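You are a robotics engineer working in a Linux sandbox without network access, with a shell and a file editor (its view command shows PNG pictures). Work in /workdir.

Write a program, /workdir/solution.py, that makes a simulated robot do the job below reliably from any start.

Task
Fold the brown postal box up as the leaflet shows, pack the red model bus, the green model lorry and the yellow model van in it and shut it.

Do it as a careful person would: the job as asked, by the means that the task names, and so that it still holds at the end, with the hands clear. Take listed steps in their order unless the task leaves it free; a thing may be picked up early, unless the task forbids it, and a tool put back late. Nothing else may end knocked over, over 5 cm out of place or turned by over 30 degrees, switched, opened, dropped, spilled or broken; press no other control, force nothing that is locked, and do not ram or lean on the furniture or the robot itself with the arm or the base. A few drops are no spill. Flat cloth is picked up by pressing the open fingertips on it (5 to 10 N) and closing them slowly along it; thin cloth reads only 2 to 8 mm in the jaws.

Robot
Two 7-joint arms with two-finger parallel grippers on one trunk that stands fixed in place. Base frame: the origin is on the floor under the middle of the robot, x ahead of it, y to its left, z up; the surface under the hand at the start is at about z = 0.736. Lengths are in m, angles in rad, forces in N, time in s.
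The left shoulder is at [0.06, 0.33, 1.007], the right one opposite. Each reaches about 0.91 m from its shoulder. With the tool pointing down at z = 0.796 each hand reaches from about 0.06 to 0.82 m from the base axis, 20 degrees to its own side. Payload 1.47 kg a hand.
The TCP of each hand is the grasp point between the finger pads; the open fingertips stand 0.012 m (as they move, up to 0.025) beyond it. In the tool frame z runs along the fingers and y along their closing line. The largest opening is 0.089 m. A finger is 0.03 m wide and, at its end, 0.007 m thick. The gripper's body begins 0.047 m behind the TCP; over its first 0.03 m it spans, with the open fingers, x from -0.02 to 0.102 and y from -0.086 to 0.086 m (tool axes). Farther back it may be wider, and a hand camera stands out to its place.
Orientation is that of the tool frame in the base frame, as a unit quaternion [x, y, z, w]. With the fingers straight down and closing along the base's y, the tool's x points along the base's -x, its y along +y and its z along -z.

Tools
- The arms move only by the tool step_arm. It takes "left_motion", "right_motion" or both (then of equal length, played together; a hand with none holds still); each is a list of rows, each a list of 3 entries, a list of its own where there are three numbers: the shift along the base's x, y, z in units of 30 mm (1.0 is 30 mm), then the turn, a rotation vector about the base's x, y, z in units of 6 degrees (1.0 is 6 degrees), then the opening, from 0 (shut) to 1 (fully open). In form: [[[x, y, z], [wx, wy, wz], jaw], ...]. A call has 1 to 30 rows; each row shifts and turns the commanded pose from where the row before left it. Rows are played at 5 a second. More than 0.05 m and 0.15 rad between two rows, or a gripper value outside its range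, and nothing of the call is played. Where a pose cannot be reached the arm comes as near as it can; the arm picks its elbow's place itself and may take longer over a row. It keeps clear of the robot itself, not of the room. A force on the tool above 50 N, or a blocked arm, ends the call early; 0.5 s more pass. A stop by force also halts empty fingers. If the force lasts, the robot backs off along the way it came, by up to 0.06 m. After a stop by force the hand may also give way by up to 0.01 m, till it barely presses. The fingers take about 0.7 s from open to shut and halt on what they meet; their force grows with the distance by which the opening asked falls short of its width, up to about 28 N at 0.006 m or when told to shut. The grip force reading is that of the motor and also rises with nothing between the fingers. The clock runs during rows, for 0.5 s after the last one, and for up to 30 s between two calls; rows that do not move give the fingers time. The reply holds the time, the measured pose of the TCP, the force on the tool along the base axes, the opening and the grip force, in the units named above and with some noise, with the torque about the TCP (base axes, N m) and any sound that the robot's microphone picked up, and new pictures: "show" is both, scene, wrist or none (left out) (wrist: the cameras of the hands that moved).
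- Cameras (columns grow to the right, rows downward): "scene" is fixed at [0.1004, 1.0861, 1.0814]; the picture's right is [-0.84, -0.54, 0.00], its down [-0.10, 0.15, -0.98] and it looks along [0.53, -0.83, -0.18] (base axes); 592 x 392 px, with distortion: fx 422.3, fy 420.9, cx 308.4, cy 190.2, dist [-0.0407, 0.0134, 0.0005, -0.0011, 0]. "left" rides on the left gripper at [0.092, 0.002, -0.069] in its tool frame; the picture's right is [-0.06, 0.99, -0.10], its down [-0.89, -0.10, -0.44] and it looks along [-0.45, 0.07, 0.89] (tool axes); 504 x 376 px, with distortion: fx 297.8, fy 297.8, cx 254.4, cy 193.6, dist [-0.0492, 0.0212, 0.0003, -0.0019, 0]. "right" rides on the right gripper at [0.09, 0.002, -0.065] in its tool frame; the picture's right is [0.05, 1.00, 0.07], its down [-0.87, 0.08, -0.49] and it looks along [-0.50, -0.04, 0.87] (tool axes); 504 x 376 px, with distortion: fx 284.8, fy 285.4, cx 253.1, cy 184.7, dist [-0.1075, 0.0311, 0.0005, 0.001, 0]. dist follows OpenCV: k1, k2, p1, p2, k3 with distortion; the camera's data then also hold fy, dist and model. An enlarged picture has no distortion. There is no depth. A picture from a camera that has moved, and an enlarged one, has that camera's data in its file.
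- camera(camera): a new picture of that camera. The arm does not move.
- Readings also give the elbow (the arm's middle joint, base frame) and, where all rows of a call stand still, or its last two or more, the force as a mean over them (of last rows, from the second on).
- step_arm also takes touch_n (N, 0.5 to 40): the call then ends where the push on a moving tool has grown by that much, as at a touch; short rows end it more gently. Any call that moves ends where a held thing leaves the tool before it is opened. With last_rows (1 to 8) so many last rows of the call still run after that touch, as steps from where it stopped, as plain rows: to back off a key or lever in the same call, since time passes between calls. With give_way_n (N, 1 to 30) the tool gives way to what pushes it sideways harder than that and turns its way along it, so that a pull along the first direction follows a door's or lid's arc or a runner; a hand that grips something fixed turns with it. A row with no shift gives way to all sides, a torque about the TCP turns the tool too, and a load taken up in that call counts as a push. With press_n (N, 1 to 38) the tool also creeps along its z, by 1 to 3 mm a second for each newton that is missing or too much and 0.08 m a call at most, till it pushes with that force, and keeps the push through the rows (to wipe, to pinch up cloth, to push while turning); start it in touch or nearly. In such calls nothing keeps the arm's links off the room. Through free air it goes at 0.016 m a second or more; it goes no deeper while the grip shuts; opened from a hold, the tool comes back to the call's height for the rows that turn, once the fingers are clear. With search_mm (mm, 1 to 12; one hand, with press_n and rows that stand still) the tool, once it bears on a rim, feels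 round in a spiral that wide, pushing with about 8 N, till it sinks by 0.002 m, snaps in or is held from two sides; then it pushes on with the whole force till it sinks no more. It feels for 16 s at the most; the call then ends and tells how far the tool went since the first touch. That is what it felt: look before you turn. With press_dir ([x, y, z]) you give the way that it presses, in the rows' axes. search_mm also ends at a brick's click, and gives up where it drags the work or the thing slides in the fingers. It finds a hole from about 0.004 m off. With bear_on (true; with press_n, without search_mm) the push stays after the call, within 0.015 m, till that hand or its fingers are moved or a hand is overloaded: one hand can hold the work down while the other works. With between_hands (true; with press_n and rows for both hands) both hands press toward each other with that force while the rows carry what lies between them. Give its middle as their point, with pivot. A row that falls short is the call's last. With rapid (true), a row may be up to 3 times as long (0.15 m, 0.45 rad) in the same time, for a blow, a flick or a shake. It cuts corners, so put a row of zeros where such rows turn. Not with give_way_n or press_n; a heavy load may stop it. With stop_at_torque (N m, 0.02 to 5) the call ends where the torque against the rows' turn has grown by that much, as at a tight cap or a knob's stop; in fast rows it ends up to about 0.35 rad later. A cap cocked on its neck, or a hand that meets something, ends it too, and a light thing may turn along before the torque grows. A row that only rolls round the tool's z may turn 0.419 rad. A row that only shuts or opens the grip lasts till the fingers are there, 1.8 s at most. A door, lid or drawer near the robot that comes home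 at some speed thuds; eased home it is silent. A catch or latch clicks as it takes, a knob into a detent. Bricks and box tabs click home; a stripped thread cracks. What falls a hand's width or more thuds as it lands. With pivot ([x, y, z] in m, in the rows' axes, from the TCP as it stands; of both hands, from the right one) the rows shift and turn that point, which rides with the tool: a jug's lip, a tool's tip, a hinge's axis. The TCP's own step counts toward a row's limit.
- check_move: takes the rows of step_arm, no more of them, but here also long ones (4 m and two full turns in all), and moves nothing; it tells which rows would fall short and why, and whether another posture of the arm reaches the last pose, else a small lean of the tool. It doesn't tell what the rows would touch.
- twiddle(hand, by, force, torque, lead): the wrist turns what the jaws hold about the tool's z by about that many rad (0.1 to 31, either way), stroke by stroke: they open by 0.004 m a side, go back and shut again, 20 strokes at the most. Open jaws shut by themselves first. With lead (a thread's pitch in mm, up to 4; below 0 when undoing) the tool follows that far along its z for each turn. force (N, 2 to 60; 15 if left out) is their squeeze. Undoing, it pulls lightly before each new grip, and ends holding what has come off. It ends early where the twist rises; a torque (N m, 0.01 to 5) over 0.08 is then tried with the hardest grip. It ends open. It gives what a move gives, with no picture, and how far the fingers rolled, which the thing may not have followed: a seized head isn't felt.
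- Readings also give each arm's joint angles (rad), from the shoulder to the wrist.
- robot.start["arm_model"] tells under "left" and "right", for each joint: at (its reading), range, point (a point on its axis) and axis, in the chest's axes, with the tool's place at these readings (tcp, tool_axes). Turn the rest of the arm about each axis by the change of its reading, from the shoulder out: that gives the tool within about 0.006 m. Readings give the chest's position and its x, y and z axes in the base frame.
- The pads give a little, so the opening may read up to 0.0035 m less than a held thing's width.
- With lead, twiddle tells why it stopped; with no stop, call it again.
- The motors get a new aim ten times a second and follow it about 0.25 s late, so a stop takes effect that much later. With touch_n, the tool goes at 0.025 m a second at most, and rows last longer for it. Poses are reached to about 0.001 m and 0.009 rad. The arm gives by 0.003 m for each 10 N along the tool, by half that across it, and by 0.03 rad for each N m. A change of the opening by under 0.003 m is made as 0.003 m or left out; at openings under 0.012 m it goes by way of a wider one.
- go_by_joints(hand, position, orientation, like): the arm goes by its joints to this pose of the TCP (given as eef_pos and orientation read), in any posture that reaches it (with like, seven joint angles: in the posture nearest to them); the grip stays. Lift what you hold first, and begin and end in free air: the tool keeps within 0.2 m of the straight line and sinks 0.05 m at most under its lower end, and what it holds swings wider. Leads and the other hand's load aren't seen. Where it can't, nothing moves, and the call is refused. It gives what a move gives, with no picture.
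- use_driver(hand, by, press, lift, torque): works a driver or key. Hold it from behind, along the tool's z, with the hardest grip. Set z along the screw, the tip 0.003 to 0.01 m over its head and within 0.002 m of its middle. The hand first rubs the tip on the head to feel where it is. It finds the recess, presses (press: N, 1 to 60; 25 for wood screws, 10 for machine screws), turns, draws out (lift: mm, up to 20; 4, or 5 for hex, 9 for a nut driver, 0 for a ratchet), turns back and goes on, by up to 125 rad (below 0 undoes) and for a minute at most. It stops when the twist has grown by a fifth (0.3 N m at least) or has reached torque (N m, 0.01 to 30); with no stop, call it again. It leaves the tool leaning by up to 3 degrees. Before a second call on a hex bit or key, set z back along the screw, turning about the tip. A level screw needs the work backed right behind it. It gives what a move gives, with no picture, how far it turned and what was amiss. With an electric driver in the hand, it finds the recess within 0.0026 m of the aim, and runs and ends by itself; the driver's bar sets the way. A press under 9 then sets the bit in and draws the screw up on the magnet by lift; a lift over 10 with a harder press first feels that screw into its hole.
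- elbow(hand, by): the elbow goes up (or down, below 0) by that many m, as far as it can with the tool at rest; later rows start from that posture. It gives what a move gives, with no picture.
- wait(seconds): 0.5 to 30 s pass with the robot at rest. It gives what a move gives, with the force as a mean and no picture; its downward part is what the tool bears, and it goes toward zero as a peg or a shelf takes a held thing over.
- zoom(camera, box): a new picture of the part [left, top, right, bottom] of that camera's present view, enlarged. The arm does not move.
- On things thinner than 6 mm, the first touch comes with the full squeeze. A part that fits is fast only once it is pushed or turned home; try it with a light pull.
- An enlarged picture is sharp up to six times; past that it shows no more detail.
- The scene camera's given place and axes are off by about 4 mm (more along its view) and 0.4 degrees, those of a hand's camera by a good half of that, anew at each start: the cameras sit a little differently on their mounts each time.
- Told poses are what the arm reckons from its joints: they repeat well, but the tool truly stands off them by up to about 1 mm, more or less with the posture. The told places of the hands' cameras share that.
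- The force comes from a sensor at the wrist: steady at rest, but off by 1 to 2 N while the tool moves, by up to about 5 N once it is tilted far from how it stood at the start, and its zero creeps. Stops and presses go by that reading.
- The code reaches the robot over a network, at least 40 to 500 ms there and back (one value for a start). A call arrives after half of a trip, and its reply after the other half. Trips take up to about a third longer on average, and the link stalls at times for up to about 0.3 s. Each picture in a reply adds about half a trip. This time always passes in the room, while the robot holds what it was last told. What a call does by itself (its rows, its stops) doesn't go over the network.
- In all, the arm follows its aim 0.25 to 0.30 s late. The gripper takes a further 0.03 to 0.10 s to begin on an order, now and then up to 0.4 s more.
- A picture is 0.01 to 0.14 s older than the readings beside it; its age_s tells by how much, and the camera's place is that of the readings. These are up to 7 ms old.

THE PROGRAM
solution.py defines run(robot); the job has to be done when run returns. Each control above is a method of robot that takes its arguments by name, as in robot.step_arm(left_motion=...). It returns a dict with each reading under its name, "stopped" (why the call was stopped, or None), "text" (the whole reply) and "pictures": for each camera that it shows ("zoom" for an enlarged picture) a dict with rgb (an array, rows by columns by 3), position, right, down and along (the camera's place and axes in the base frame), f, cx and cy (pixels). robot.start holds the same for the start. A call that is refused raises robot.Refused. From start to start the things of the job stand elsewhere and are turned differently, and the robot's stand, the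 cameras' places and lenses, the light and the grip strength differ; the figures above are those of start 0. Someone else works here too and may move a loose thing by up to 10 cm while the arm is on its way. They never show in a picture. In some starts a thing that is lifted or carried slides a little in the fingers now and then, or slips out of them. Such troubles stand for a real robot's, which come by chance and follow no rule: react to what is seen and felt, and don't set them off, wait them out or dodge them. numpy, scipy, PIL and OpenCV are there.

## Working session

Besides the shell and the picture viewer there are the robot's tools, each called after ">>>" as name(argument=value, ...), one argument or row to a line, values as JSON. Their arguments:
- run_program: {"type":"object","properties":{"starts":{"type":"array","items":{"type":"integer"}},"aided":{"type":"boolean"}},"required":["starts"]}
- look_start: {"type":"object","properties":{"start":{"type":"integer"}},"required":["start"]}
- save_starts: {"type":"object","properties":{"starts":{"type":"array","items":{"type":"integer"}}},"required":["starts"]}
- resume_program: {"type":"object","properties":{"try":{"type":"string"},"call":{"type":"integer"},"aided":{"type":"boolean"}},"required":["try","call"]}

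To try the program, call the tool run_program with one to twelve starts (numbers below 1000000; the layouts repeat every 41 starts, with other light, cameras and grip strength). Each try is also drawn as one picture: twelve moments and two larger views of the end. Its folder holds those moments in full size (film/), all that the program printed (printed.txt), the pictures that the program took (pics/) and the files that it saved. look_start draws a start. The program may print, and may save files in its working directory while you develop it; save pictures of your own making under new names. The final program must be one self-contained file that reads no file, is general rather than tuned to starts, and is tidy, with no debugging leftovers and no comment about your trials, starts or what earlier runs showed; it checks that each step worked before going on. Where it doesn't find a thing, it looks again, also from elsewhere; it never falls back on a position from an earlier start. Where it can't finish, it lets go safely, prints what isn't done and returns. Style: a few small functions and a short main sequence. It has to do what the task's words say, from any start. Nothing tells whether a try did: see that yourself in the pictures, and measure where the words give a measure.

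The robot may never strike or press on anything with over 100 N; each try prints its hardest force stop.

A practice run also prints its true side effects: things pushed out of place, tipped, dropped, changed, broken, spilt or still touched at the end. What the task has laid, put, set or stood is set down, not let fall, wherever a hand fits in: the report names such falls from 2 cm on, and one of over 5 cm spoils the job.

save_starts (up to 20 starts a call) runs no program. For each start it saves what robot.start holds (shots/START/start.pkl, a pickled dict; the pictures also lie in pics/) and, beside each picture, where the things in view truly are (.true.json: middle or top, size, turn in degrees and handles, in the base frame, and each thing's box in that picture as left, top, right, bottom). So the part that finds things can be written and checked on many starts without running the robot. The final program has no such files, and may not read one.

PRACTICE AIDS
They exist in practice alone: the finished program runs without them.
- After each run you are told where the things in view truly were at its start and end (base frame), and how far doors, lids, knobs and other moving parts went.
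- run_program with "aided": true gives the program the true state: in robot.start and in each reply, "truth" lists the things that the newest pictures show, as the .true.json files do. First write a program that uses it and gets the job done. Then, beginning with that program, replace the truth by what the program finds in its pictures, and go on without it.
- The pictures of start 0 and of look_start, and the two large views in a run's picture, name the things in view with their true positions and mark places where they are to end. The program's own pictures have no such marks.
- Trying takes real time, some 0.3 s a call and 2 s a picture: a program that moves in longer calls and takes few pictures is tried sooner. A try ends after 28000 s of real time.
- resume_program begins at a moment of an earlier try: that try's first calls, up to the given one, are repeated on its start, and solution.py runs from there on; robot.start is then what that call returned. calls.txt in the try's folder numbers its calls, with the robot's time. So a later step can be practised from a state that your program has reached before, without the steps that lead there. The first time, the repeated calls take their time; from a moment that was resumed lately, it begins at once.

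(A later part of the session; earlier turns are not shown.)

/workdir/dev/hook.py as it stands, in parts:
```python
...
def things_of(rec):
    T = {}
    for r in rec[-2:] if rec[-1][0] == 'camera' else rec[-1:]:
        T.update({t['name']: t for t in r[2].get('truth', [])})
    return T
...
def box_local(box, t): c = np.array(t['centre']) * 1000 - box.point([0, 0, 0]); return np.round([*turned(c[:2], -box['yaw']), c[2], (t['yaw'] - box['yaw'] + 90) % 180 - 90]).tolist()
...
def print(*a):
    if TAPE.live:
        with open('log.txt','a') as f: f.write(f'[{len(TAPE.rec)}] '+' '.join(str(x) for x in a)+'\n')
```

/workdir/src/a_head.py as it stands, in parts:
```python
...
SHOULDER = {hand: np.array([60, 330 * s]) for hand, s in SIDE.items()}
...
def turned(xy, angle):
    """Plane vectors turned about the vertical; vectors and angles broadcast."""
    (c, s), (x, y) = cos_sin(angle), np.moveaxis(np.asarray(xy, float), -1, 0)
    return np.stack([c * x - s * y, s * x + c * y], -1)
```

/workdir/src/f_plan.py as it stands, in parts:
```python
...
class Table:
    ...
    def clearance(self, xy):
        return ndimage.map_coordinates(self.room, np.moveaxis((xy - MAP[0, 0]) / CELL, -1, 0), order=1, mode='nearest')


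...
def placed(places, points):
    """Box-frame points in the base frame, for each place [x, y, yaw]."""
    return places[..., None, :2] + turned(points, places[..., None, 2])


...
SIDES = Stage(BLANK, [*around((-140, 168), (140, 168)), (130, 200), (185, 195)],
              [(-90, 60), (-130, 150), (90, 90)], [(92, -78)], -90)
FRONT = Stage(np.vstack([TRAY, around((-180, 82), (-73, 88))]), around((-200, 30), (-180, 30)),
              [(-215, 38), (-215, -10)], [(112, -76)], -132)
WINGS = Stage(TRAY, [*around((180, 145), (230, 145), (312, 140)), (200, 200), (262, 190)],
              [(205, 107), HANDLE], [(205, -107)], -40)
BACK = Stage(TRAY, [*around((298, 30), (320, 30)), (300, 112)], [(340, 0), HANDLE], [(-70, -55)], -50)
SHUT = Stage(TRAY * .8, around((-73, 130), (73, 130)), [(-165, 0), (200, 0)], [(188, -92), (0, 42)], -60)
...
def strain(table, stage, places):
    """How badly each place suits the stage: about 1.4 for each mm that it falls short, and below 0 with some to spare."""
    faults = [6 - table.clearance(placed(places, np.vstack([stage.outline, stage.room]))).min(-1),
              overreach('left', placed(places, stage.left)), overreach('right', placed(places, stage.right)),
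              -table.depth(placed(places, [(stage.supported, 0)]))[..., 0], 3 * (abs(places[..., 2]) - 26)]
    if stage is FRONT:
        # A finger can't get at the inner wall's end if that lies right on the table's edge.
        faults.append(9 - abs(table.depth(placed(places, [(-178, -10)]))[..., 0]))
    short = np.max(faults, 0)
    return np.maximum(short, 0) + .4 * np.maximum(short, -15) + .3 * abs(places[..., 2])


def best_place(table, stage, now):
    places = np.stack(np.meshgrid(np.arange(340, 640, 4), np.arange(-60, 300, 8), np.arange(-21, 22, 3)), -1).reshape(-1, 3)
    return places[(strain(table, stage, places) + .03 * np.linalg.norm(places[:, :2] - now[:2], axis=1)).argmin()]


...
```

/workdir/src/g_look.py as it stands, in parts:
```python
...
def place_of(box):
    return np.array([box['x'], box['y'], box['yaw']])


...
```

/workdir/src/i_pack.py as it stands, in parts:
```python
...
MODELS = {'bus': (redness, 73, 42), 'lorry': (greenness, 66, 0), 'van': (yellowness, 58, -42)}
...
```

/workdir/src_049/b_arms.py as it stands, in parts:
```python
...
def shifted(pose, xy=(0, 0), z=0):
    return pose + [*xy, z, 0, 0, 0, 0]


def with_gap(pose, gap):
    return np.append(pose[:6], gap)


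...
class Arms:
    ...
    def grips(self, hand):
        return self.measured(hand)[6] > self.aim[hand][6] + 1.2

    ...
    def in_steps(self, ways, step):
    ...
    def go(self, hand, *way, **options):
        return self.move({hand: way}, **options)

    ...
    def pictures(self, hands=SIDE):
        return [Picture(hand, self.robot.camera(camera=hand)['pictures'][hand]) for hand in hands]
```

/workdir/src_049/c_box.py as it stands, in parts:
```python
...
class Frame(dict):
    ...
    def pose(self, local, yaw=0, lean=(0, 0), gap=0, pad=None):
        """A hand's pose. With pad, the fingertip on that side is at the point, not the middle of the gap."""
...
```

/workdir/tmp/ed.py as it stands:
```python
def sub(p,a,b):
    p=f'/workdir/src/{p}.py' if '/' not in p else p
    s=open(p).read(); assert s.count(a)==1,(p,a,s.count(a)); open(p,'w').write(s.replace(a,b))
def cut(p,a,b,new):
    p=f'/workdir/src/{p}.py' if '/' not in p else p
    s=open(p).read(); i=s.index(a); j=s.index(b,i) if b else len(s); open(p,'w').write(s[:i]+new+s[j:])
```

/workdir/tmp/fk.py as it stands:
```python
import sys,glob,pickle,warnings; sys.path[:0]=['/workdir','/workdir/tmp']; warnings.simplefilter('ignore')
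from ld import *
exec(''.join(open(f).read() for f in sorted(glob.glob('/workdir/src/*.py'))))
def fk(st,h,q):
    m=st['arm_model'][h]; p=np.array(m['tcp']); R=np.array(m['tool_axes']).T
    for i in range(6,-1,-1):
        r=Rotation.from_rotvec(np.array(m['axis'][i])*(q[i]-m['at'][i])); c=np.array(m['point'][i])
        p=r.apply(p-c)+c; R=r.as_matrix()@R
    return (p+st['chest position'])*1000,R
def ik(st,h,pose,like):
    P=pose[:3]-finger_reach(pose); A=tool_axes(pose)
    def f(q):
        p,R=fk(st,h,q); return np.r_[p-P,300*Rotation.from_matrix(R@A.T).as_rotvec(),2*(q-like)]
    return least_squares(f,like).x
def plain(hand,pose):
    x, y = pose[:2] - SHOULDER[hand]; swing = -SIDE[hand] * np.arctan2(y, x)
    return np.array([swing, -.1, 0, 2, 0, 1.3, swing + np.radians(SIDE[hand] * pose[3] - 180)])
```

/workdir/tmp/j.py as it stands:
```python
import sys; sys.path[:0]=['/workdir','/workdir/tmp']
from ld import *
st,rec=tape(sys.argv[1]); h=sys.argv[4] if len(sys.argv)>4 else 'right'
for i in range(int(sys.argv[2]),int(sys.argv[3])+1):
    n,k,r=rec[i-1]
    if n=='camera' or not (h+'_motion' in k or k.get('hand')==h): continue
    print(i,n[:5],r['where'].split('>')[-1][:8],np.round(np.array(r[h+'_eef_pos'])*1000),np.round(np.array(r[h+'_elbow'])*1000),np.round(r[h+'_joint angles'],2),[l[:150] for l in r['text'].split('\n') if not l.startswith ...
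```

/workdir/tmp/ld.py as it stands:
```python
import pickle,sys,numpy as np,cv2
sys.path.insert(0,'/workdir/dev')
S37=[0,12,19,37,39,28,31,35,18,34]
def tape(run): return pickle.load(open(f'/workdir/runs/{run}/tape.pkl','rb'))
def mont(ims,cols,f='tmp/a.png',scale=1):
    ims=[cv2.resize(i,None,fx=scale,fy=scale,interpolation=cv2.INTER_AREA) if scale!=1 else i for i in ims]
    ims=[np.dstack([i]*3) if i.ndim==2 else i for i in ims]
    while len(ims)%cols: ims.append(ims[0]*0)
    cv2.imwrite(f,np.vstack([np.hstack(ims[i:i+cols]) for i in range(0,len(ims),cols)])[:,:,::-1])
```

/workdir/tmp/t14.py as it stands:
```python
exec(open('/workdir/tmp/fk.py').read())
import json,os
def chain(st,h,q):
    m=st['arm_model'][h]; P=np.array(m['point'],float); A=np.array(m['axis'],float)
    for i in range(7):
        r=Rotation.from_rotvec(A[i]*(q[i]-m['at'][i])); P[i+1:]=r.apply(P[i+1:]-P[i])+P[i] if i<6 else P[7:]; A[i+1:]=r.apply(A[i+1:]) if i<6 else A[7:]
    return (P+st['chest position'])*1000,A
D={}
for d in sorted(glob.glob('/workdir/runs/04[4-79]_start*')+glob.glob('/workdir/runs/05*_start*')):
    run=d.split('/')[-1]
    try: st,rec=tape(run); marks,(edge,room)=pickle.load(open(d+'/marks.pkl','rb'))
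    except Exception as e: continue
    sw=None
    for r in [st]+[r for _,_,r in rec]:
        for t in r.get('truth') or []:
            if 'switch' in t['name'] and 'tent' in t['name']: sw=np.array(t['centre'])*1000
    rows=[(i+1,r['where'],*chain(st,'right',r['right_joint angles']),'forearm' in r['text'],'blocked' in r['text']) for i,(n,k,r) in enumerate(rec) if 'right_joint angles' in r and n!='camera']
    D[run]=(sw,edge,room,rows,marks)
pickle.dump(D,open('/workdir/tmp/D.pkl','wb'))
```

```bash
cd /workdir; ./sm 050 30 | cut -c1-260; python3 tmp/j.py 050_start31 232 256 right | cut -c1-200
```

```text
== 16 s LS85 RS86 aj10 IW80 IW67 LS89 IW92 LW97 FL55 v:-1,-41,13,0 l:5,1,15,-1 b:3,42,14,0 LID92 [360] end 793.8 
== 29 s LS85 RS87 aj9. IW79 IW64 LS89 IW94 LW97 RW98 FL56 l:2,0,13,0 b:0,42,13,0 v:-2,-43,14,0 LID92 [359] end 849.0 
   [176] look 0.74x2 at 517,153,-0 e -1.6,-0.1,0.2 LS 82/89 LFE 81/90 FW 88/89 WT 118/86 IW 94/94
== 31 s s s s s LS86 RS88 aj11 IW86 IW69 IW93 LW98 RW0 [256] end 599.6 
   [244]    ! fold_wing>overfold>set_about>approach the right forearm leant on something, up to 12 N
   [244]    ! fold_wing>overfold>set_about>approach stopped in row 21 (right hand): the arm was blocked (forearm on something outside)
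   [244] A step was broken off: stopped in row 21 (right hand): the arm was blocked (forearm on something outside)
   [248]    ! fold_wing>overfold>set_about>approach the right forearm leant on something, up to 29 N
   [248]    ! fold_wing>overfold>set_about>approach stopped in row 21 (right hand): the arm was blocked (forearm on something outside)
   [248] A step was broken off: stopped in row 21 (right hand): the arm was blocked (forearm on something outside)
   [249]    ! look>look the right forearm leant on something, up to 12 N
   [252]    ! fold_wing>overfold>set_about>approach the right forearm leant on something, up to 15 N
   [252]    ! fold_wing>overfold>set_about>approach stopped in row 21 (right hand): the arm was blocked (forearm on something outside)
   [252] A step was broken off: stopped in row 21 (right hand): the arm was blocked (forearm on something outside)
   [253]    ! look>look the right forearm leant on something, up to 14 N
   [255] Not done: folding, packing and shutting the box, because the right wing does not stay folded.
== 32 s s s s LS86 RS88 aj11 IW85 IW66 LS89 IW93 LW98 aj13 FL57 v:0,-42,15,0 l:3,0,14,0 b:0,42,13,0 LID92 [390] end 969.4 
== 44 s s s s s LS86 RS86 aj12 IW84 IW68 IW94 RW97 FL56 b:-1,43,13,0 v:-2,-42,14,0 l:3,1,13,0 LID92 [400] end 881.1 
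   [315] goal [348 172  21] strain 128.0 7.0
== 49 s s LS85 RS88 aj11 IW85 IW68 LS89 IW93 LW97 FL58 l:5,1,15,0 b:0,42,14,-1 v:-2,-42,14,-1 LID92 [388] end 860.7 
   [325] A step was broken off: the van is not in the grip.
== 60 s s s s LS85 RS88 aj10 IW79 IW63 LS89 IW93 LW98 RW97 FL60 b:1,42,14,0 v:0,-41,13,0 l:3,1,13,0 LID93 FL87 [377] end 817.8 
   [18] goal [396 236 -18] strain 325.0 19.0
== 63 s s s s s LS86 RS88 aj10 IW84 IW67 LS89 IW92 LW98 RW100 FL56 l:2,0,13,0 v:-2,-43,14,-1 b:0,42,13,0 LID93 [397] end 992.1 
== 71 s s LS86 RS87 aj10 IW84 IW67 IW93 LW97 RW100 aj13 FL58 v:2,-43,13,0 b:0,42,13,0 l:2,0,13,0 LID92 [387] end 893.3 
== 75 s s s s s s LS86 RS88 aj11 IW86 IW69 IW93 LW98 RW101 FL56 b:0,42,15,0 l:1,0,13,0 v:2,-42,15,0 LID92 [404] end 866.2 
== 77 s s s s s LS86 RS86 aj15 IW85 IW67 IW93 LW98 RW97 FL55 b:1,43,14,0 l:3,0,13,0 v:-4,-42,14,-1 LID91 [402] end 1072.5 
== 79 s s s LS86 RS86 aj8. IW81 IW64 IW93 LW99 RW97 FL55 v:1,-43,14,0 b:-1,41,12,0 l:3,1,13,0 LID92 FL88 [372] end 825.7 
Mon Jan  4 17:52:27 2027
239 step_ look [643.  67. 780.] [ 298. -211. 1141.] [0.43 0.93 0.17 1.26 0.14 0.8  2.01] ['stopped in row 4 (right hand): the held thing left the tool; the commanded pose is now the measured one']
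240 step_ look [643.  68. 789.] [ 296. -212. 1144.] [0.43 0.92 0.17 1.26 0.14 0.81 2.01] []
241 step_ look [ 491.  -11. 1001.] [ 151. -269. 1284.] [ 0.54  0.2   0.11  1.7  -0.02  1.24  2.22] []
244 step_ approach [628.  -9. 888.] [ 268. -241. 1201.] [ 0.36  0.69  0.19  1.32 -0.05  1.12  0.53] ['the right forearm leant on something, up to 12 N', 'stops so far: 1', 'stopped in row 21 (right ha
245 step_ look [ 490.  -12. 1002.] [ 151. -269. 1284.] [ 0.54  0.2   0.11  1.7  -0.03  1.25  2.23] ['stops so far: 1']
248 step_ approach [636.  -7. 885.] [ 272. -241. 1196.] [ 0.36  0.71  0.19  1.3  -0.04  1.1   0.52] ['the right forearm leant on something, up to 29 N', 'stops so far: 2', 'stopped in row 21 (right ha
249 step_ look [ 490.  -13. 1000.] [ 151. -269. 1284.] [ 0.55  0.2   0.1   1.7  -0.02  1.25  2.23] ['the right forearm leant on something, up to 12 N', 'stops so far: 2']
252 step_ approach [652.  -7. 863.] [ 286. -236. 1176.] [ 0.36  0.79  0.18  1.21 -0.04  1.1   0.51] ['the right forearm leant on something, up to 15 N', 'stops so far: 3', 'stopped in row 21 (right ha
253 step_ look [ 491.  -12. 1000.] [ 151. -268. 1284.] [ 0.55  0.2   0.1   1.7  -0.02  1.25  2.22] ['the right forearm leant on something, up to 14 N', 'stops so far: 3']
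256 step_  [ 490.  -12. 1000.] [ 151. -268. 1284.] [ 0.55  0.2   0.1   1.7  -0.02  1.25  2.22] ['stops so far: 3']
```

```bash
cd /workdir && cat > tmp/t9.py <<'E'
exec(open('/workdir/tmp/fk.py').read())
from multiprocessing import Pool
D=pickle.load(open('/workdir/tmp/D.pkl','rb')); L={int(r.split('start')[1])%41:v for r,v in D.items() if v[4]}
def one(s):
    sw,edge,room,rows,marks=L[s]; T=Table(edge,room); now=place_of(marks[0][1]); o=f'{s:2d}'
    for st in (SIDES,FRONT,WINGS,BACK,SHUT):
        g=best_place(T,st,now); mv=not strain(T,st,now)<max(strain(T,st,g)+7,1)
        if mv: now=g
        cl=T.clearance(placed(now,np.vstack([st.outline,st.room]))).min()
        az=(-(placed(now,st.right)-SHOULDER['right'])@turned((0,1),33)).max()
        o+=f" | {','.join(map(str,now.round().astype(int))) if mv else '':11s} c{cl:3.0f} a{az:4.0f}"
    return o
print('\n'.join(Pool(2).map(one,sorted(L))))
E
python3 - <<'E'
exec(open('tmp/ed.py').read())
sub('f_plan','[(92, -78)], -90)','[(92, -78), (115, -128)], -90)')
sub('f_plan','[(205, -107)], -40)','[(205, -107), (205, -128)], -40)')
sub('f_plan','''    short = np.max(faults, 0)
    return np.maximum(short, 0) + .4 * np.maximum(short, -15) + .3 * abs(places[..., 2])
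''','''    short = np.max(faults, 0)
    toward_tent = ((placed(places, stage.right) - SHOULDER['right']) @ turned((0, -1), 33)).max(-1)
    return np.maximum(short, 0) + .4 * np.maximum(short, -15) + .3 * (abs(places[..., 2]) + np.maximum(toward_tent, 0))
''')
E
python3 tmp/t14.py; python3 tmp/t9.py
```

```text
 0 | 512,172,0   c 62 a  -5 | 536,132,-6  c 91 a   1 | 452,204,-12 c 50 a   1 | 444,204,21  c 65 a-199 | 468,164,-9  c124 a   2
 1 | 436,260,-3  c 19 a-119 | 504,172,0   c 12 a -54 | 416,180,0   c 20 a -15 | 396,204,0   c 26 a-257 | 456,212,-9  c  4 a -45
 2 | 400,84,-9   c  2 a  10 | 356,36,0    c 14 a -21 | 340,124,-21 c  7 a  13 | 352,44,0    c 13 a-147 | 340,84,0    c 21 a -15
 3 | 404,292,-6  c 13 a-162 | 520,172,-9  c 18 a -39 | 436,188,-3  c  9 a  -6 | 380,276,0   c 22 a-326 | 348,172,21  c  5 a-135
 4 | 448,124,-3  c 27 a   2 | 492,108,0   c 27 a  -7 | 356,124,0   c 24 a  -1 |             c 48 a-212 | 368,100,0   c 94 a -13
 5 | 432,116,-9  c 25 a   1 | 452,84,0    c 23 a  -9 | 344,116,0   c 24 a  -0 |             c 37 a-211 | 356,92,0    c 22 a -13
 6 | 512,172,0   c 27 a  -5 | 484,116,0   c 23 a -18 | 416,164,0   c 40 a  -1 | 396,188,0   c 84 a-243 | 432,156,0   c 79 a -25
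 7 | 468,172,0   c 40 a -29 | 508,148,0   c 36 a -32 | 408,164,0   c 23 a  -6 | 388,164,0   c 66 a-228 | 412,132,0   c 60 a -16
 8 | 396,220,-21 c 20 a-110 | 500,140,0   c 27 a -30 | 380,132,0   c 21 a   6 |             c 27 a-205 | 428,148,0   c 22 a -21
 9 | 408,148,-21 c 12 a -43 | 448,84,0    c 59 a -11 | 340,100,3   c 16 a   5 |             c 48 a-195 |             c 50 a -34
10 | 448,140,-3  c 19 a -12 | 444,76,0    c 36 a  -7 | 368,132,0   c 28 a  -1 |             c 42 a-212 | 380,108,0   c 26 a -14
11 | 440,124,-6  c 19 a  -2 | 444,92,3    c 16 a -23 | 388,196,0   c 20 a -43 |             c 20 a-254 | 436,156,0   c 22 a -23
13 | 428,124,-12 c 19 a  -9 | 448,84,0    c 64 a -11 | 340,116,0   c 22 a  -3 |             c 68 a-214 | 356,92,0    c 34 a -13
14 | 456,132,0   c 20 a  -2 | 496,108,0   c 23 a  -5 | 384,148,0   c 21 a  -5 |             c 34 a-216 | 400,124,0   c114 a -16
15 | 456,132,0   c 34 a  -2 | 484,116,0   c 47 a -18 | 372,140,0   c 22 a  -5 |             c 48 a-216 | 392,116,0   c 76 a -14
16 | 464,196,0   c 24 a -51 | 504,148,0   c 56 a -34 | 420,172,0   c 26 a  -6 | 392,180,0   c 60 a-239 | 432,156,0   c 22 a -25
17 | 448,204,-9  c 16 a -64 | 504,148,0   c 60 a -34 | 416,164,0   c 23 a  -1 | 388,156,0   c 26 a-221 | 428,148,0   c 22 a -21
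18 | 452,148,-9  c 21 a -15 | 476,100,0   c 27 a  -9 | 356,124,0   c 24 a  -1 |             c 48 a-212 | 392,116,0   c 26 a -14
19 | 396,236,-18 c -4 a-122 | 524,132,-9  c 21 a  -3 | 340,156,6   c 22 a -48 |             c 22 a-238 | 444,180,-3  c 13 a -34
20 | 448,124,-3  c 29 a   2 | 476,100,0   c 21 a  -9 | 368,132,0   c 24 a  -1 |             c 43 a-212 | 380,108,0   c131 a -14
21 | 440,132,-6  c 16 a  -9 | 480,116,0   c 34 a -21 | 344,116,0   c 23 a  -0 |             c 30 a-211 | 352,100,3   c 20 a -28
22 | 432,164,-12 c 21 a -40 | 480,116,0   c 56 a -21 | 356,124,0   c 30 a  -1 |             c 65 a-212 | 400,124,0   c 22 a -16
23 | 448,124,-3  c 21 a   2 | 444,76,0    c 58 a  -7 | 356,124,0   c 28 a  -1 |             c 45 a-212 | 372,100,0   c118 a -11
24 | 512,172,0   c 28 a  -5 | 512,140,0   c 51 a -23 | 420,172,0   c 38 a  -6 | 392,180,0   c 82 a-239 | 432,156,0   c106 a -25
25 | 444,124,-6  c 23 a   0 | 444,76,0    c 46 a  -7 | 376,140,0   c 24 a  -3 |             c 41 a-214 | 392,116,0   c105 a -14
26 | 456,132,-3  c 21 a  -1 | 480,116,0   c 28 a -21 | 344,116,0   c 26 a  -0 |             c 54 a-211 | 356,92,0    c 34 a -13
27 | 448,220,-3  c 21 a -79 | 504,148,0   c 22 a -34 | 384,148,0   c 21 a  -5 |             c 40 a-216 | 412,132,0   c 26 a -16
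28 | 444,156,-6  c 21 a -27 | 480,116,0   c 30 a -21 | 380,140,0   c 23 a  -1 |             c 88 a-212 | 400,124,0   c 31 a -16
29 | 456,196,-6  c 21 a -54 | 504,148,0   c 54 a -34 | 416,164,0   c 26 a  -1 | 388,164,0   c 65 a-228 | 432,156,0   c 25 a -25
30 | 464,212,0   c 15 a -65 | 512,140,0   c 23 a -23 | 416,172,0   c 23 a  -8 | 392,180,0   c 40 a-239 | 432,156,0   c 44 a -25
31 | 416,188,-15 c 23 a -69 | 480,116,0   c 31 a -21 | 344,116,0   c 22 a  -0 |             c 29 a-211 | 432,156,0   c 27 a -25
32 | 428,172,-12 c 23 a -49 | 476,108,0   c 27 a -16 | 348,124,0   c 23 a  -5 |             c 51 a-216 | 412,132,0   c 26 a -16
33 | 432,116,-9  c 20 a   1 | 440,68,0    c 19 a  -2 | 392,148,0   c 40 a  -1 |             c 32 a-212 | 400,124,0   c106 a -16
34 | 456,132,0   c 26 a  -2 | 480,116,0   c 30 a -21 | 352,188,9   c 21 a -75 |             c 21 a-254 | 392,116,0   c 26 a -14
35 | 432,116,-18 c 20 a  -2 | 448,84,0    c 22 a -11 | 340,108,0   c 22 a   4 |             c 24 a-207 | 356,92,0    c 54 a -13
36 | 500,164,0   c 22 a  -5 |             c 22 a -50 | 416,164,0   c 25 a  -1 | 408,276,0   c 25 a-311 | 436,156,0   c115 a -23
37 | 428,132,-12 c 22 a -15 | 424,60,0    c 45 a  -4 | 368,132,0   c 40 a  -1 |             c 42 a-212 | 380,108,0   c 61 a -14
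38 | 460,164,0   c 20 a -26 | 412,52,0    c 30 a  -4 | 340,188,0   c 22 a -63 |             c 26 a-274 | 392,100,0   c 19 a  -0
39 | 408,100,-21 c 15 a  -3 | 424,52,6    c  8 a  -4 | 396,156,0   c 16 a  -6 |             c  8 a-217 | 416,132,0   c 24 a -14
```

```bash
cd /workdir && cat dev/drop.py | head -40; cat > dev/slip.py <<'E'


# ===== development only: lets a carried model fall, to exercise the recovery
_set_down, BUDGET = set_down, [2]
def set_down(arms, box, name):
    rng = np.random.default_rng(int(arms.last['clock'] * 10))
    if BUDGET[0] and rng.random() < .75 and arms.grips('right'):
        BUDGET[0] -= 1
        way = arms.in_steps({'right': [box.pose([2, -170, 74], -180, gap=14), box.pose([2, MODELS[name][2], 74], -180, gap=14)]}, 20)[:, 0]
        way = way[:rng.integers(1, len(way) + 1)]
        arms.go('right', *way, step=20)
        here = arms.aim['right']; tilt = here + [0, 0, 6, 0, *turned((rng.uniform(0, 30), 0), here[3] + rng.choice([0, 180, 60, -60])), 0]
        tilt[5] = abs(tilt[5])
        arms.go('right', tilt, with_gap(tilt, 45), with_gap(tilt, 45), with_gap(tilt, 45), shifted(here, z=20))
        arms.pictures(['right'])
        print('  DROP', name, [(box_local(box, t), t['tilt']) for k, t in things_of(TAPE.rec).items() if k.endswith(name)])
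    _set_down(arms, box, name)
E
X=dev/slip.py ./mk2 0 && echo built; cat sm
```

```text
def run(robot):
    arms = Arms(robot); rng = np.random.default_rng(int(robot.start['left_eef_pos'][0] * 1e4))
    z0 = [t for t in robot.start['truth'] if t['name'] == 'brown postal box'][0]['centre'][2] * 1000 - 1.5
    arms.untwist('left', parked('left')); arms.untwist('right', np.array([400, -150, z0 + 220, -180, -20, 0, FULL_GAP]))
    T = {}
    def shot():
        T.update({t['name'].split()[-1]: t for t in robot.camera(camera='right')['truth'] if t['name'].split()[-1] in MODELS})
    for k in range(7):
        for x in (330, 430, 530):
            arms.hop(z0 + 150, {'right': np.array([x, -150, z0 + 200, -180, -20, 0, FULL_GAP])}); shot()
        for n in MODELS:
            t = T[n]; c = np.array(t['centre']) * 1000; yaw = t['yaw'] % -180 - 180 * (t['yaw'] % -180 > -70)
            f = Frame(x=c[0], y=c[1], z=z0, yaw=yaw)
            try:
                arms.hop(z0 + 130, {'right': f.pose([0, 0, 109], gap=36)}); arms.go('right', f.pose([0, 0, 109], gap=36)); shot()
                if k == 6 or c[2] < z0: continue
                arms.go('right', f.pose([0, 0, 45], gap=40)); arms.go('right', f.pose([0, 0, 0], gap=40), step=4, touch_n=4)
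                g = shifted(arms.aim['right'], z=4); end = k >= 4
                d = turned((1, 0) if end else (0, 1), yaw); d = d * np.sign(d @ (.2, 1))
                if end: g[4:6] = -28 * d; g[2] += 7
                arms.go('right', g, *[with_gap(g, 10)] * 2, shifted(with_gap(g, 10), z=50), step=10)
                h = shifted(with_gap(g, 10), z=50); h[4:6] = (58 if end else 52) * d
                arms.go('right', h); arms.go('right', shifted(h, z=-50), step=4, touch_n=3)
                h = with_gap(arms.aim['right'], 40) if end else shifted(with_gap(arms.aim['right'], 44), z=12)
                arms.go('right', h, h, shifted(h, 50 * d, 60), step=10)
            except Failed as e:
                print(e); arms.withdraw()
built
#!/usr/bin/env python3
import sys,glob,re,time
for d in sorted(glob.glob(f'/workdir/runs/{sys.argv[1]}_start*'),key=lambda d:int(d.split('start')[1])):
    L=open(d+'/log.txt').read().split('\n'); o=[]; info=[]
    for l in L:
        m=re.search(r'look ([\d.]+)x(\d+) at \S+ e (\S+)',l)
        if m:
            e=max(abs(float(v)) for v in m[3].split(','))
            if float(m[1])<.78 or e>2.5: o.append(l)
            info+=[f'{k}{v}' for k,v in re.findall(r' (LS|RS|IW|LW|RW|FL|LID) -?\d+/(-?\d+)',l) if f'{k}{v}' not in info]
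        elif 'ajar' in l: info.append('aj'+l.split()[-1][:2])
        elif 'slide' in l and '!' not in l: info.append('s')
        elif 'goal' in l:
            if float(l.split()[-1])>5: o.append(l)
        elif ' set ' in l:
            m=re.search(r'\[\(\[(.*?)\], (\S+?)\)',l); info.append(l.split()[2][0]+(':'+','.join(str(int(float(v))) for v in m[1].split(','))+('T'+m[2])*(m[2]!='0') if m else '?'))
        elif '] survey' in l:
            if float(l.split()[2])<.95 or abs(float(l.split()[4]))>1: o.append(l)
        elif 'glance' in l:
            if float(l.split()[2])<.4: o.append(l)
        elif l.endswith('lock_inner_wall heard: click, click'): pass
        elif ' end ' in l: info.append(l.split('{')[0])
        elif l: o.append(l)
    print('==',d.split('start')[1],' '.join(info))
    for l in o[:int(sys.argv[2]) if len(sys.argv)>2 else 8]: print('  ',re.sub(r'\(the readings.*?stop\)|; the commanded pose.*|fold_box>|work>|attempt>|, approached as far as the arm can','',l)[:190])
print(time.ctime())
```

>>> run_program(
  starts=[113,84,121,91,117,82,94,102,106,87,93,100],
  aided=true,
)

```text
start 113: the program ran to its end; ended at 1110 s after 468 calls; force stops 0; side effects: none; picture: runs/051_start113/film.png
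truly, at the start (base frame, m): brown postal box middle [0.387, 0.222, 0.75], turned -4.0 degrees; red model bus middle [0.453, -0.161, 0.768], turned -2.0 degrees; brown postal box inside top [0.387, 0.223, 0.752], turned -4.0 degrees; green model lorry middle [0.413, -0.102, 0.768], turned -111.0 degrees; yellow model van middle [0.376, -0.067, 0.768], turned 91.0 degrees; model board middle [0.405, -0.114, 0.753], turned -134.0 degrees; brown postal box back wall middle [0.393, 0.319, 0.75], turned to -0.0 degrees (shut 90.0, open 0.0); brown postal box right side middle [0.499, 0.215, 0.75], turned to -0.0 degrees (shut 90.0, open 0.0); brown postal box front wall middle [0.381, 0.124, 0.75], turned to -0.0 degrees (shut 90.0, open 0.0); brown postal box left side middle [0.275, 0.229, 0.75], turned to -0.0 degrees (shut 90.0, open 0.0); brown postal box right back ear middle [0.505, 0.311, 0.75], turned to 0.0 degrees (shut 90.0, open 0.0); brown postal box wall top middle [0.379, 0.096, 0.75], turned to -0.0 degrees (shut 90.0, open 0.0); brown postal box right front ear middle [0.493, 0.117, 0.75], turned to -0.0 degrees (shut 90.0, open 0.0); brown postal box inner wall middle [0.377, 0.067, 0.75], turned to -0.0 degrees (shut 90.0, open 0.0); brown postal box left back ear middle [0.282, 0.325, 0.75], turned to 0.0 degrees (shut 90.0, open 0.0); brown postal box left front ear middle [0.269, 0.131, 0.75], turned to -0.0 degrees (shut 90.0, open 0.0)
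truly, at the end (base frame, m): brown postal box right lid wing middle [0.404, 0.071, 0.783], turned to 98.2 degrees (shut 90.0, open 0.0); brown postal box left lid wing middle [0.4, 0.231, 0.783], turned to 96.4 degrees (shut 90.0, open 0.0); brown postal box right side middle [0.4, 0.064, 0.776], turned to 89.5 degrees (shut 90.0, open 0.0); brown postal box left side middle [0.396, 0.237, 0.776], turned to 89.6 degrees (shut 90.0, open 0.0); brown postal box lid middle [0.405, 0.151, 0.802], turned to 91.7 degrees (shut 90.0, open 0.0); brown postal box back wall middle [0.471, 0.152, 0.776], turned to 87.5 degrees (shut 90.0, open 0.0); brown postal box wall top middle [0.33, 0.149, 0.801], turned to 85.8 degrees (shut 90.0, open 0.0); brown postal box lid flap middle [0.338, 0.149, 0.782], turned to 87.9 degrees (shut 90.0, open 0.0); brown postal box inner wall middle [0.333, 0.149, 0.777], turned to 93.4 degrees (shut 90.0, open 0.0); brown postal box front wall middle [0.326, 0.149, 0.776], turned to 89.4 degrees (shut 90.0, open 0.0); model board middle [0.406, -0.114, 0.753], turned -134.0 degrees
truly, parts that move: brown postal box back wall turns from 90 (shut) to 0 (open) degrees: -0 at the start, -0 to 90.5 on the way, 87.5 at the end; brown postal box right side turns from 90 (shut) to 0 (open) degrees: -0 at the start, -0 to 150.3 on the way, 89.5 at the end; brown postal box front wall turns from 90 (shut) to 0 (open) degrees: -0 at the start, -0 to 90.6 on the way, 89.4 at the end; brown postal box left side turns from 90 (shut) to 0 (open) degrees: -0 at the start, -0 to 147.2 on the way, 89.6 at the end; brown postal box right back ear turns from 90 (shut) to 0 (open) degrees: 0 at the start, -42.4 to 159.5 on the way, 89.4 at the end; brown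 postal box wall top turns from 90 (shut) to 0 (open) degrees: -0 at the start, -1.9 to 86.9 on the way, 85.8 at the end; brown postal box right front ear turns from 90 (shut) to 0 (open) degrees: -0 at the start, -42.4 to 159.3 on the way, 89.6 at the end; brown postal box inner wall turns from 90 (shut) to 0 (open) degrees: -0 at the start, -0 to 147.2 on the way, 93.4 at the end

start 84: the program ran to its end; ended at 393 s after 192 calls; force stops 0; side effects: none; picture: runs/051_start84/film.png
truly, at the start (base frame, m): brown postal box middle [0.458, 0.094, 0.742], turned -129.0 degrees; red model bus middle [0.392, -0.259, 0.761], turned 13.0 degrees; brown postal box inside top [0.459, 0.093, 0.743], turned -129.0 degrees; green model lorry middle [0.407, -0.21, 0.76], turned 0.0 degrees; yellow model van middle [0.413, -0.161, 0.761], turned -155.0 degrees; brown postal box front wall middle [0.382, 0.156, 0.742], turned to -0.0 degrees (shut 90.0, open 0.0); brown postal box wall top middle [0.36, 0.174, 0.742], turned to -0.0 degrees (shut 90.0, open 0.0); brown postal box left side middle [0.528, 0.182, 0.742], turned to -0.0 degrees (shut 90.0, open 0.0); brown postal box left front ear middle [0.453, 0.243, 0.742], turned to -0.0 degrees (shut 90.0, open 0.0); brown postal box inner wall middle [0.338, 0.192, 0.742], turned to -0.0 degrees (shut 90.0, open 0.0); brown postal box back wall middle [0.534, 0.033, 0.742], turned to -0.0 degrees (shut 90.0, open 0.0); brown postal box right side middle [0.388, 0.007, 0.742], turned to -0.0 degrees (shut 90.0, open 0.0); brown postal box right front ear middle [0.312, 0.069, 0.742], turned to -0.0 degrees (shut 90.0, open 0.0); brown postal box left back ear middle [0.604, 0.121, 0.742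], turned to 0.0 degrees (shut 90.0, open 0.0); brown postal box right back ear middle [0.463, -0.053, 0.742], turned to 0.0 degrees (shut 90.0, open 0.0); brown postal box lid middle [0.605, -0.024, 0.742], turned to 0.0 degrees (shut 90.0, open 0.0)
truly, at the end (base frame, m): brown postal box middle [0.352, 0.027, 0.742], turned -90.0 degrees; red model bus middle [0.392, -0.259, 0.761], turned 13.0 degrees; brown postal box inside top [0.354, 0.027, 0.743], turned -90.0 degrees; green model lorry middle [0.407, -0.21, 0.76], turned 0.0 degrees; yellow model van middle [0.413, -0.161, 0.761], turned -155.0 degrees; brown postal box left back ear middle [0.424, 0.087, 0.769], turned to 82.5 degrees (shut 90.0, open 0.0); brown postal box right back ear middle [0.424, -0.032, 0.768], turned to 83.3 degrees (shut 90.0, open 0.0); brown postal box left side middle [0.352, 0.115, 0.767], turned to 87.2 degrees (shut 90.0, open 0.0); brown postal box right side middle [0.353, -0.06, 0.767], turned to 87.7 degrees (shut 90.0, open 0.0); model board middle [0.409, -0.198, 0.745], turned -177.0 degrees; brown postal box left front ear middle [0.28, 0.085, 0.769], turned to 82.5 degrees (shut 90.0, open 0.0); brown postal box right front ear middle [0.28, -0.032, 0.768], turned to 81.8 degrees (shut 90.0, open 0.0); brown postal box back wall middle [0.45, 0.028, 0.742], turned to 0.0 degrees (shut 90.0, open 0.0); brown postal box left lid wing middle [0.544, 0.129, 0.742], turned to 0.1 degrees (shut 90.0, open 0.0); brown postal box right lid wing middle [0.545, -0.073, 0.742], turned to 0.0 degrees (shut 90.0, open 0.0); brown postal box lid middle [0.542, 0.028, 0.742], turned to -0.0 degrees (shut 90.0, open 0.0)
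truly, parts that move: brown postal box front wall turns from 90 (shut) to 0 (open) degrees: -0 at the start, -0 to 2.3 on the way, 1 at the end; brown postal box wall top turns from 90 (shut) to 0 (open) degrees: -0 at the start, -2.9 to -0 on the way, -1.4 at the end; brown postal box left side turns from 90 (shut) to 0 (open) degrees: -0 at the start, -0 to 149.8 on the way, 87.2 at the end; brown postal box left front ear turns from 90 (shut) to 0 (open) degrees: -0 at the start, -40.1 to 159.4 on the way, 82.5 at the end; brown postal box inner wall turns from 90 (shut) to 0 (open) degrees: -0 at the start, -3.4 to -0 on the way, -1.3 at the end; brown postal box back wall turns from 90 (shut) to 0 (open) degrees: -0 at the start, -0 to -0 on the way, 0 at the end; brown postal box right side turns from 90 (shut) to 0 (open) degrees: -0 at the start, -0 to 152.6 on the way, 87.7 at the end; brown postal box right front ear turns from 90 (shut) to 0 (open) degrees: -0 at the start, -51.1 to 157.7 on the way, 81.8 at the end

start 121: the program ran to its end; ended at 871 s after 375 calls; force stops 0; side effects: none; picture: runs/051_start121/film.png
truly, at the start (base frame, m): brown postal box middle [0.502, -0.038, 0.746], turned -141.0 degrees; red model bus middle [0.472, -0.306, 0.765], turned 110.0 degrees; brown postal box inside top [0.503, -0.039, 0.748], turned -141.0 degrees; green model lorry middle [0.349, -0.264, 0.764], turned 36.0 degrees; yellow model van middle [0.418, -0.257, 0.765], turned 69.0 degrees; light tent light switch middle [0.409, -0.598, 0.85], turned to -10.0 degrees (shut -10.0, open 10.0); model board middle [0.412, -0.284, 0.749], turned 64.0 degrees; brown postal box wall top middle [0.424, 0.061, 0.746], turned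 to -0.0 degrees (shut 90.0, open 0.0); brown postal box inner wall middle [0.406, 0.083, 0.746], turned to -0.0 degrees (shut 90.0, open 0.0); brown postal box front wall middle [0.442, 0.038, 0.746], turned to -0.0 degrees (shut 90.0, open 0.0); brown postal box right front ear middle [0.354, -0.031, 0.746], turned to -0.0 degrees (shut 90.0, open 0.0); brown postal box right side middle [0.415, -0.108, 0.746], turned to -0.0 degrees (shut 90.0, open 0.0); brown postal box left front ear middle [0.529, 0.108, 0.746], turned to -0.0 degrees (shut 90.0, open 0.0); brown postal box right lid wing middle [0.543, -0.251, 0.746], turned to 0.0 degrees (shut 90.0, open 0.0); brown postal box right back ear middle [0.475, -0.183, 0.746], turned to 0.0 degrees (shut 90.0, open 0.0); brown postal box left side middle [0.59, 0.032, 0.746], turned to -0.0 degrees (shut 90.0, open 0.0)
truly, at the end (base frame, m): brown postal box right lid wing middle [0.377, 0.028, 0.778], turned to 98.4 degrees (shut 90.0, open 0.0); brown postal box left lid wing middle [0.377, 0.186, 0.778], turned to 98.2 degrees (shut 90.0, open 0.0); brown postal box right side middle [0.373, 0.02, 0.772], turned to 89.5 degrees (shut 90.0, open 0.0); brown postal box left side middle [0.373, 0.194, 0.772], turned to 89.5 degrees (shut 90.0, open 0.0); brown postal box lid middle [0.38, 0.107, 0.797], turned to 92.4 degrees (shut 90.0, open 0.0); brown postal box back wall middle [0.445, 0.107, 0.772], turned to 87.5 degrees (shut 90.0, open 0.0); brown postal box wall top middle [0.304, 0.107, 0.798], turned to 85.7 degrees (shut 90.0, open 0.0); brown postal box lid flap middle [0.312, 0.107, 0.776], turned to 87.3 degrees (shut 90.0, open 0.0); brown postal box inner wall middle [0.308, 0.107, 0.773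], turned to 93.5 degrees (shut 90.0, open 0.0); brown postal box front wall middle [0.301, 0.107, 0.772], turned to 89.4 degrees (shut 90.0, open 0.0); model board middle [0.412, -0.284, 0.749], turned 64.0 degrees; small yellow t-shirt middle [0.626, 0.457, 0.775], its own corners (two of the hem, then the upper outer ends) [[0.571, 0.445, 0.746], [0.588, 0.506, 0.746], [0.615, 0.553, 0.746], [0.669, 0.435, 0.746]], the middle of its top edge [0.618, 0.509, 0.778], 21% lying open; postal box leaflet middle [0.826, 0.3, 0.877], turned -91.0 degrees
truly, parts that move: light tent light switch turns from -10 (shut) to 10 (open) degrees: -10 at the start, -10 to -10 on the way, -10 at the end; brown postal box wall top turns from 90 (shut) to 0 (open) degrees: -0 at the start, -0.6 to 87 on the way, 85.7 at the end; brown postal box inner wall turns from 90 (shut) to 0 (open) degrees: -0 at the start, -1.1 to 145.7 on the way, 93.5 at the end; brown postal box front wall turns from 90 (shut) to 0 (open) degrees: -0 at the start, -0 to 90.6 on the way, 89.4 at the end; brown postal box right front ear turns from 90 (shut) to 0 (open) degrees: -0 at the start, -48.2 to 159.4 on the way, 89.6 at the end; brown postal box right side turns from 90 (shut) to 0 (open) degrees: -0 at the start, -0 to 151.8 on the way, 89.5 at the end; brown postal box left front ear turns from 90 (shut) to 0 (open) degrees: -0 at the start, -27.9 to 158.5 on the way, 89.6 at the end; brown postal box right lid wing turns from 90 (shut) to 0 (open) degrees: 0 at the start, 0 to 168.1 on the way, 98.4 at the end

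start 91: the program ran to its end; ended at 965 s after 447 calls; force stops 0; side effects: none; picture: runs/051_start91/film.png
truly, at the start (base frame, m): brown postal box middle [0.463, 0.141, 0.747], turned 8.0 degrees; red model bus middle [0.522, -0.145, 0.765], turned 91.0 degrees; brown postal box inside top [0.463, 0.143, 0.748], turned 8.0 degrees; green model lorry middle [0.463, -0.134, 0.765], turned 81.0 degrees; yellow model van middle [0.382, -0.151, 0.766], turned 152.0 degrees; model board middle [0.445, -0.144, 0.75], turned -84.0 degrees; brown postal box back wall middle [0.45, 0.237, 0.747], turned to -0.0 degrees (shut 90.0, open 0.0); brown postal box inner wall middle [0.485, -0.012, 0.747], turned to -0.0 degrees (shut 90.0, open 0.0); brown postal box left back ear middle [0.339, 0.221, 0.747], turned to 0.0 degrees (shut 90.0, open 0.0); brown postal box left side middle [0.352, 0.125, 0.747], turned to -0.0 degrees (shut 90.0, open 0.0); brown postal box wall top middle [0.481, 0.016, 0.747], turned to -0.0 degrees (shut 90.0, open 0.0); brown postal box lid middle [0.437, 0.328, 0.747], turned to 0.0 degrees (shut 90.0, open 0.0); brown postal box left front ear middle [0.366, 0.029, 0.747], turned to -0.0 degrees (shut 90.0, open 0.0); brown postal box left lid wing middle [0.336, 0.317, 0.747], turned to 0.0 degrees (shut 90.0, open 0.0); brown postal box front wall middle [0.477, 0.045, 0.747], turned to -0.0 degrees (shut 90.0, open 0.0); brown postal box right back ear middle [0.561, 0.252, 0.747], turned to 0.0 degrees (shut 90.0, open 0.0)
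truly, at the end (base frame, m): brown postal box right back ear middle [0.404, 0.043, 0.772], turned to 89.4 degrees (shut 90.0, open 0.0); brown postal box left back ear middle [0.396, 0.159, 0.772], turned to 89.4 degrees (shut 90.0, open 0.0); brown postal box right lid wing middle [0.341, 0.018, 0.779], turned to 100.6 degrees (shut 90.0, open 0.0); brown postal box left lid wing middle [0.33, 0.176, 0.779], turned to 97.7 degrees (shut 90.0, open 0.0); brown postal box right side middle [0.338, 0.01, 0.772], turned to 89.5 degrees (shut 90.0, open 0.0); brown postal box lid middle [0.339, 0.097, 0.798], turned to 92.4 degrees (shut 90.0, open 0.0); brown postal box left side middle [0.325, 0.183, 0.772], turned to 89.5 degrees (shut 90.0, open 0.0); brown postal box back wall middle [0.404, 0.101, 0.772], turned to 87.6 degrees (shut 90.0, open 0.0); brown postal box wall top middle [0.263, 0.092, 0.798], turned to 85.6 degrees (shut 90.0, open 0.0); model board middle [0.442, -0.152, 0.75], turned -86.0 degrees; brown postal box lid flap middle [0.271, 0.092, 0.777], turned to 87.3 degrees (shut 90.0, open 0.0); brown postal box inner wall middle [0.267, 0.092, 0.773], turned to 93.5 degrees (shut 90.0, open 0.0); brown postal box front wall middle [0.26, 0.091, 0.772], turned to 89.4 degrees (shut 90.0, open 0.0); small yellow t-shirt middle [0.502, 0.586, 0.775], its own corners (two of the hem, then the upper outer ends) [[0.449, 0.568, 0.747], [0.459, 0.631, 0.746], [0.481, 0.681, 0.746], [0.547, 0.57, 0.746]], the middle of its top edge [0.489, 0.637, 0.778], 21% lying open
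truly, parts that move: brown postal box back wall turns from 90 (shut) to 0 (open) degrees: -0 at the start, -0.7 to 90.5 on the way, 87.6 at the end; brown postal box inner wall turns from 90 (shut) to 0 (open) degrees: -0 at the start, -0 to 144.5 on the way, 93.5 at the end; brown postal box left back ear turns from 90 (shut) to 0 (open) degrees: 0 at the start, -34.9 to 160.4 on the way, 89.4 at the end; brown postal box left side turns from 90 (shut) to 0 (open) degrees: -0 at the start, -0 to 148.5 on the way, 89.5 at the end; brown postal box wall top turns from 90 (shut) to 0 (open) degrees: -0 at the start, -0.7 to 87.1 on the way, 85.6 at the end; brown postal box lid turns from 90 (shut) to 0 (open) degrees: 0 at the start, -0.7 to 92.4 on the way, 92.4 at the end; brown postal box left front ear turns from 90 (shut) to 0 (open) degrees: -0 at the start, -34.9 to 158 on the way, 89.6 at the end; brown postal box left lid wing turns from 90 (shut) to 0 (open) degrees: 0 at the start, 0 to 167 on the way, 97.7 at the end

start 117: the program ran to its end; ended at 1040 s after 475 calls; force stops 1, the hardest at 50 N; side effects: none; picture: runs/051_start117/film.png
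truly, at the start (base frame, m): brown postal box middle [0.495, 0.128, 0.738], turned 60.0 degrees; red model bus middle [0.396, -0.155, 0.756], turned -9.0 degrees; brown postal box inside top [0.494, 0.129, 0.739], turned 60.0 degrees; green model lorry middle [0.313, -0.236, 0.756], turned -132.0 degrees; yellow model van middle [0.355, -0.195, 0.756], turned -51.0 degrees; model board middle [0.351, -0.199, 0.741], turned -46.0 degrees; brown postal box left front ear middle [0.525, -0.018, 0.738], turned to -0.0 degrees (shut 90.0, open 0.0); brown postal box left side middle [0.44, 0.03, 0.738], turned to -0.0 degrees (shut 90.0, open 0.0); brown postal box front wall middle [0.58, 0.08, 0.738], turned to -0.0 degrees (shut 90.0, open 0.0); brown postal box wall top middle [0.605, 0.065, 0.738], turned to -0.0 degrees (shut 90.0, open 0.0); brown postal box back wall middle [0.411, 0.176, 0.738], turned to -0.0 degrees (shut 90.0, open 0.0); brown postal box left back ear middle [0.356, 0.078, 0.738], turned to 0.0 degrees (shut 90.0, open 0.0); brown postal box inner wall middle [0.63, 0.051, 0.738], turned to -0.0 degrees (shut 90.0, open 0.0); brown postal box right side middle [0.551, 0.225, 0.738], turned to -0.0 degrees (shut 90.0, open 0.0); brown postal box right front ear middle [0.635, 0.177, 0.738], turned to -0.0 degrees (shut 90.0, open 0.0); light tent light switch middle [0.458, -0.586, 0.838], turned to -10.0 degrees (shut -10.0, open 10.0)
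truly, at the end (base frame, m): brown postal box left lid wing middle [0.352, 0.172, 0.771], turned to 98.0 degrees (shut 90.0, open 0.0); brown postal box right lid wing middle [0.349, 0.013, 0.771], turned to 97.9 degrees (shut 90.0, open 0.0); brown postal box left back ear middle [0.416, 0.149, 0.764], turned to 89.4 degrees (shut 90.0, open 0.0); brown postal box left side middle [0.348, 0.179, 0.763], turned to 89.4 degrees (shut 90.0, open 0.0); brown postal box right side middle [0.345, 0.006, 0.763], turned to 89.4 degrees (shut 90.0, open 0.0); brown postal box lid middle [0.354, 0.092, 0.79], turned to 91.5 degrees (shut 90.0, open 0.0); brown postal box back wall middle [0.419, 0.091, 0.763], turned to 87.5 degrees (shut 90.0, open 0.0); brown postal box wall top middle [0.278, 0.094, 0.789], turned to 86.8 degrees (shut 90.0, open 0.0); brown postal box lid flap middle [0.286, 0.093, 0.77], turned to 88.0 degrees (shut 90.0, open 0.0); brown postal box inner wall middle [0.282, 0.093, 0.764], turned to 92.4 degrees (shut 90.0, open 0.0); brown postal box front wall middle [0.275, 0.094, 0.763], turned to 89.4 degrees (shut 90.0, open 0.0); model board middle [0.351, -0.199, 0.741], turned -46.0 degrees; small yellow t-shirt middle [0.478, 0.566, 0.766], its own corners (two of the hem, then the upper outer ends) [[0.425, 0.546, 0.738], [0.434, 0.609, 0.738], [0.454, 0.66, 0.737], [0.524, 0.551, 0.737]], the middle of its top edge [0.463, 0.616, 0.769], 21% lying open; postal box leaflet middle [0.714, 0.499, 0.869], turned -79.0 degrees
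truly, parts that move: brown postal box left front ear turns from 90 (shut) to 0 (open) degrees: -0 at the start, -27.9 to 160.5 on the way, 89.6 at the end; brown postal box left side turns from 90 (shut) to 0 (open) degrees: -0 at the start, -0 to 146.7 on the way, 89.4 at the end; brown postal box front wall turns from 90 (shut) to 0 (open) degrees: -0 at the start, -0 to 90.6 on the way, 89.4 at the end; brown postal box wall top turns from 90 (shut) to 0 (open) degrees: -0 at the start, -2 to 88 on the way, 86.8 at the end; brown postal box back wall turns from 90 (shut) to 0 (open) degrees: -0 at the start, -0.5 to 90.5 on the way, 87.5 at the end; brown postal box left back ear turns from 90 (shut) to 0 (open) degrees: 0 at the start, -27.9 to 158.7 on the way, 89.4 at the end; brown postal box inner wall turns from 90 (shut) to 0 (open) degrees: -0 at the start, -0 to 145.4 on the way, 92.4 at the end; brown postal box right side turns from 90 (shut) to 0 (open) degrees: -0 at the start, -0 to 152.5 on the way, 89.4 at the end

start 82: the program ran to its end; ended at 917 s after 417 calls; force stops 0; side effects: none; picture: runs/051_start82/film.png
truly, at the start (base frame, m): brown postal box middle [0.596, 0.17, 0.738], turned -88.0 degrees; red model bus middle [0.505, -0.164, 0.755], turned -89.0 degrees; brown postal box inside top [0.597, 0.17, 0.739], turned -88.0 degrees; green model lorry middle [0.561, -0.149, 0.756], turned 75.0 degrees; yellow model van middle [0.455, -0.15, 0.756], turned -73.0 degrees; brown postal box inner wall middle [0.441, 0.166, 0.738], turned to -0.0 degrees (shut 90.0, open 0.0); brown postal box wall top middle [0.47, 0.167, 0.738], turned to -0.0 degrees (shut 90.0, open 0.0); brown postal box front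 wall middle [0.499, 0.167, 0.738], turned to -0.0 degrees (shut 90.0, open 0.0); brown postal box right front ear middle [0.501, 0.056, 0.738], turned to -0.0 degrees (shut 90.0, open 0.0); brown postal box left front ear middle [0.495, 0.279, 0.738], turned to -0.0 degrees (shut 90.0, open 0.0); model board middle [0.5, -0.164, 0.741], turned -89.0 degrees; brown postal box right side middle [0.599, 0.058, 0.738], turned to -0.0 degrees (shut 90.0, open 0.0); brown postal box left side middle [0.593, 0.282, 0.738], turned to -0.0 degrees (shut 90.0, open 0.0); brown postal box back wall middle [0.693, 0.173, 0.738], turned to -0.0 degrees (shut 90.0, open 0.0); brown postal box right back ear middle [0.696, 0.061, 0.738], turned to 0.0 degrees (shut 90.0, open 0.0); brown postal box left back ear middle [0.689, 0.285, 0.738], turned to 0.0 degrees (shut 90.0, open 0.0)
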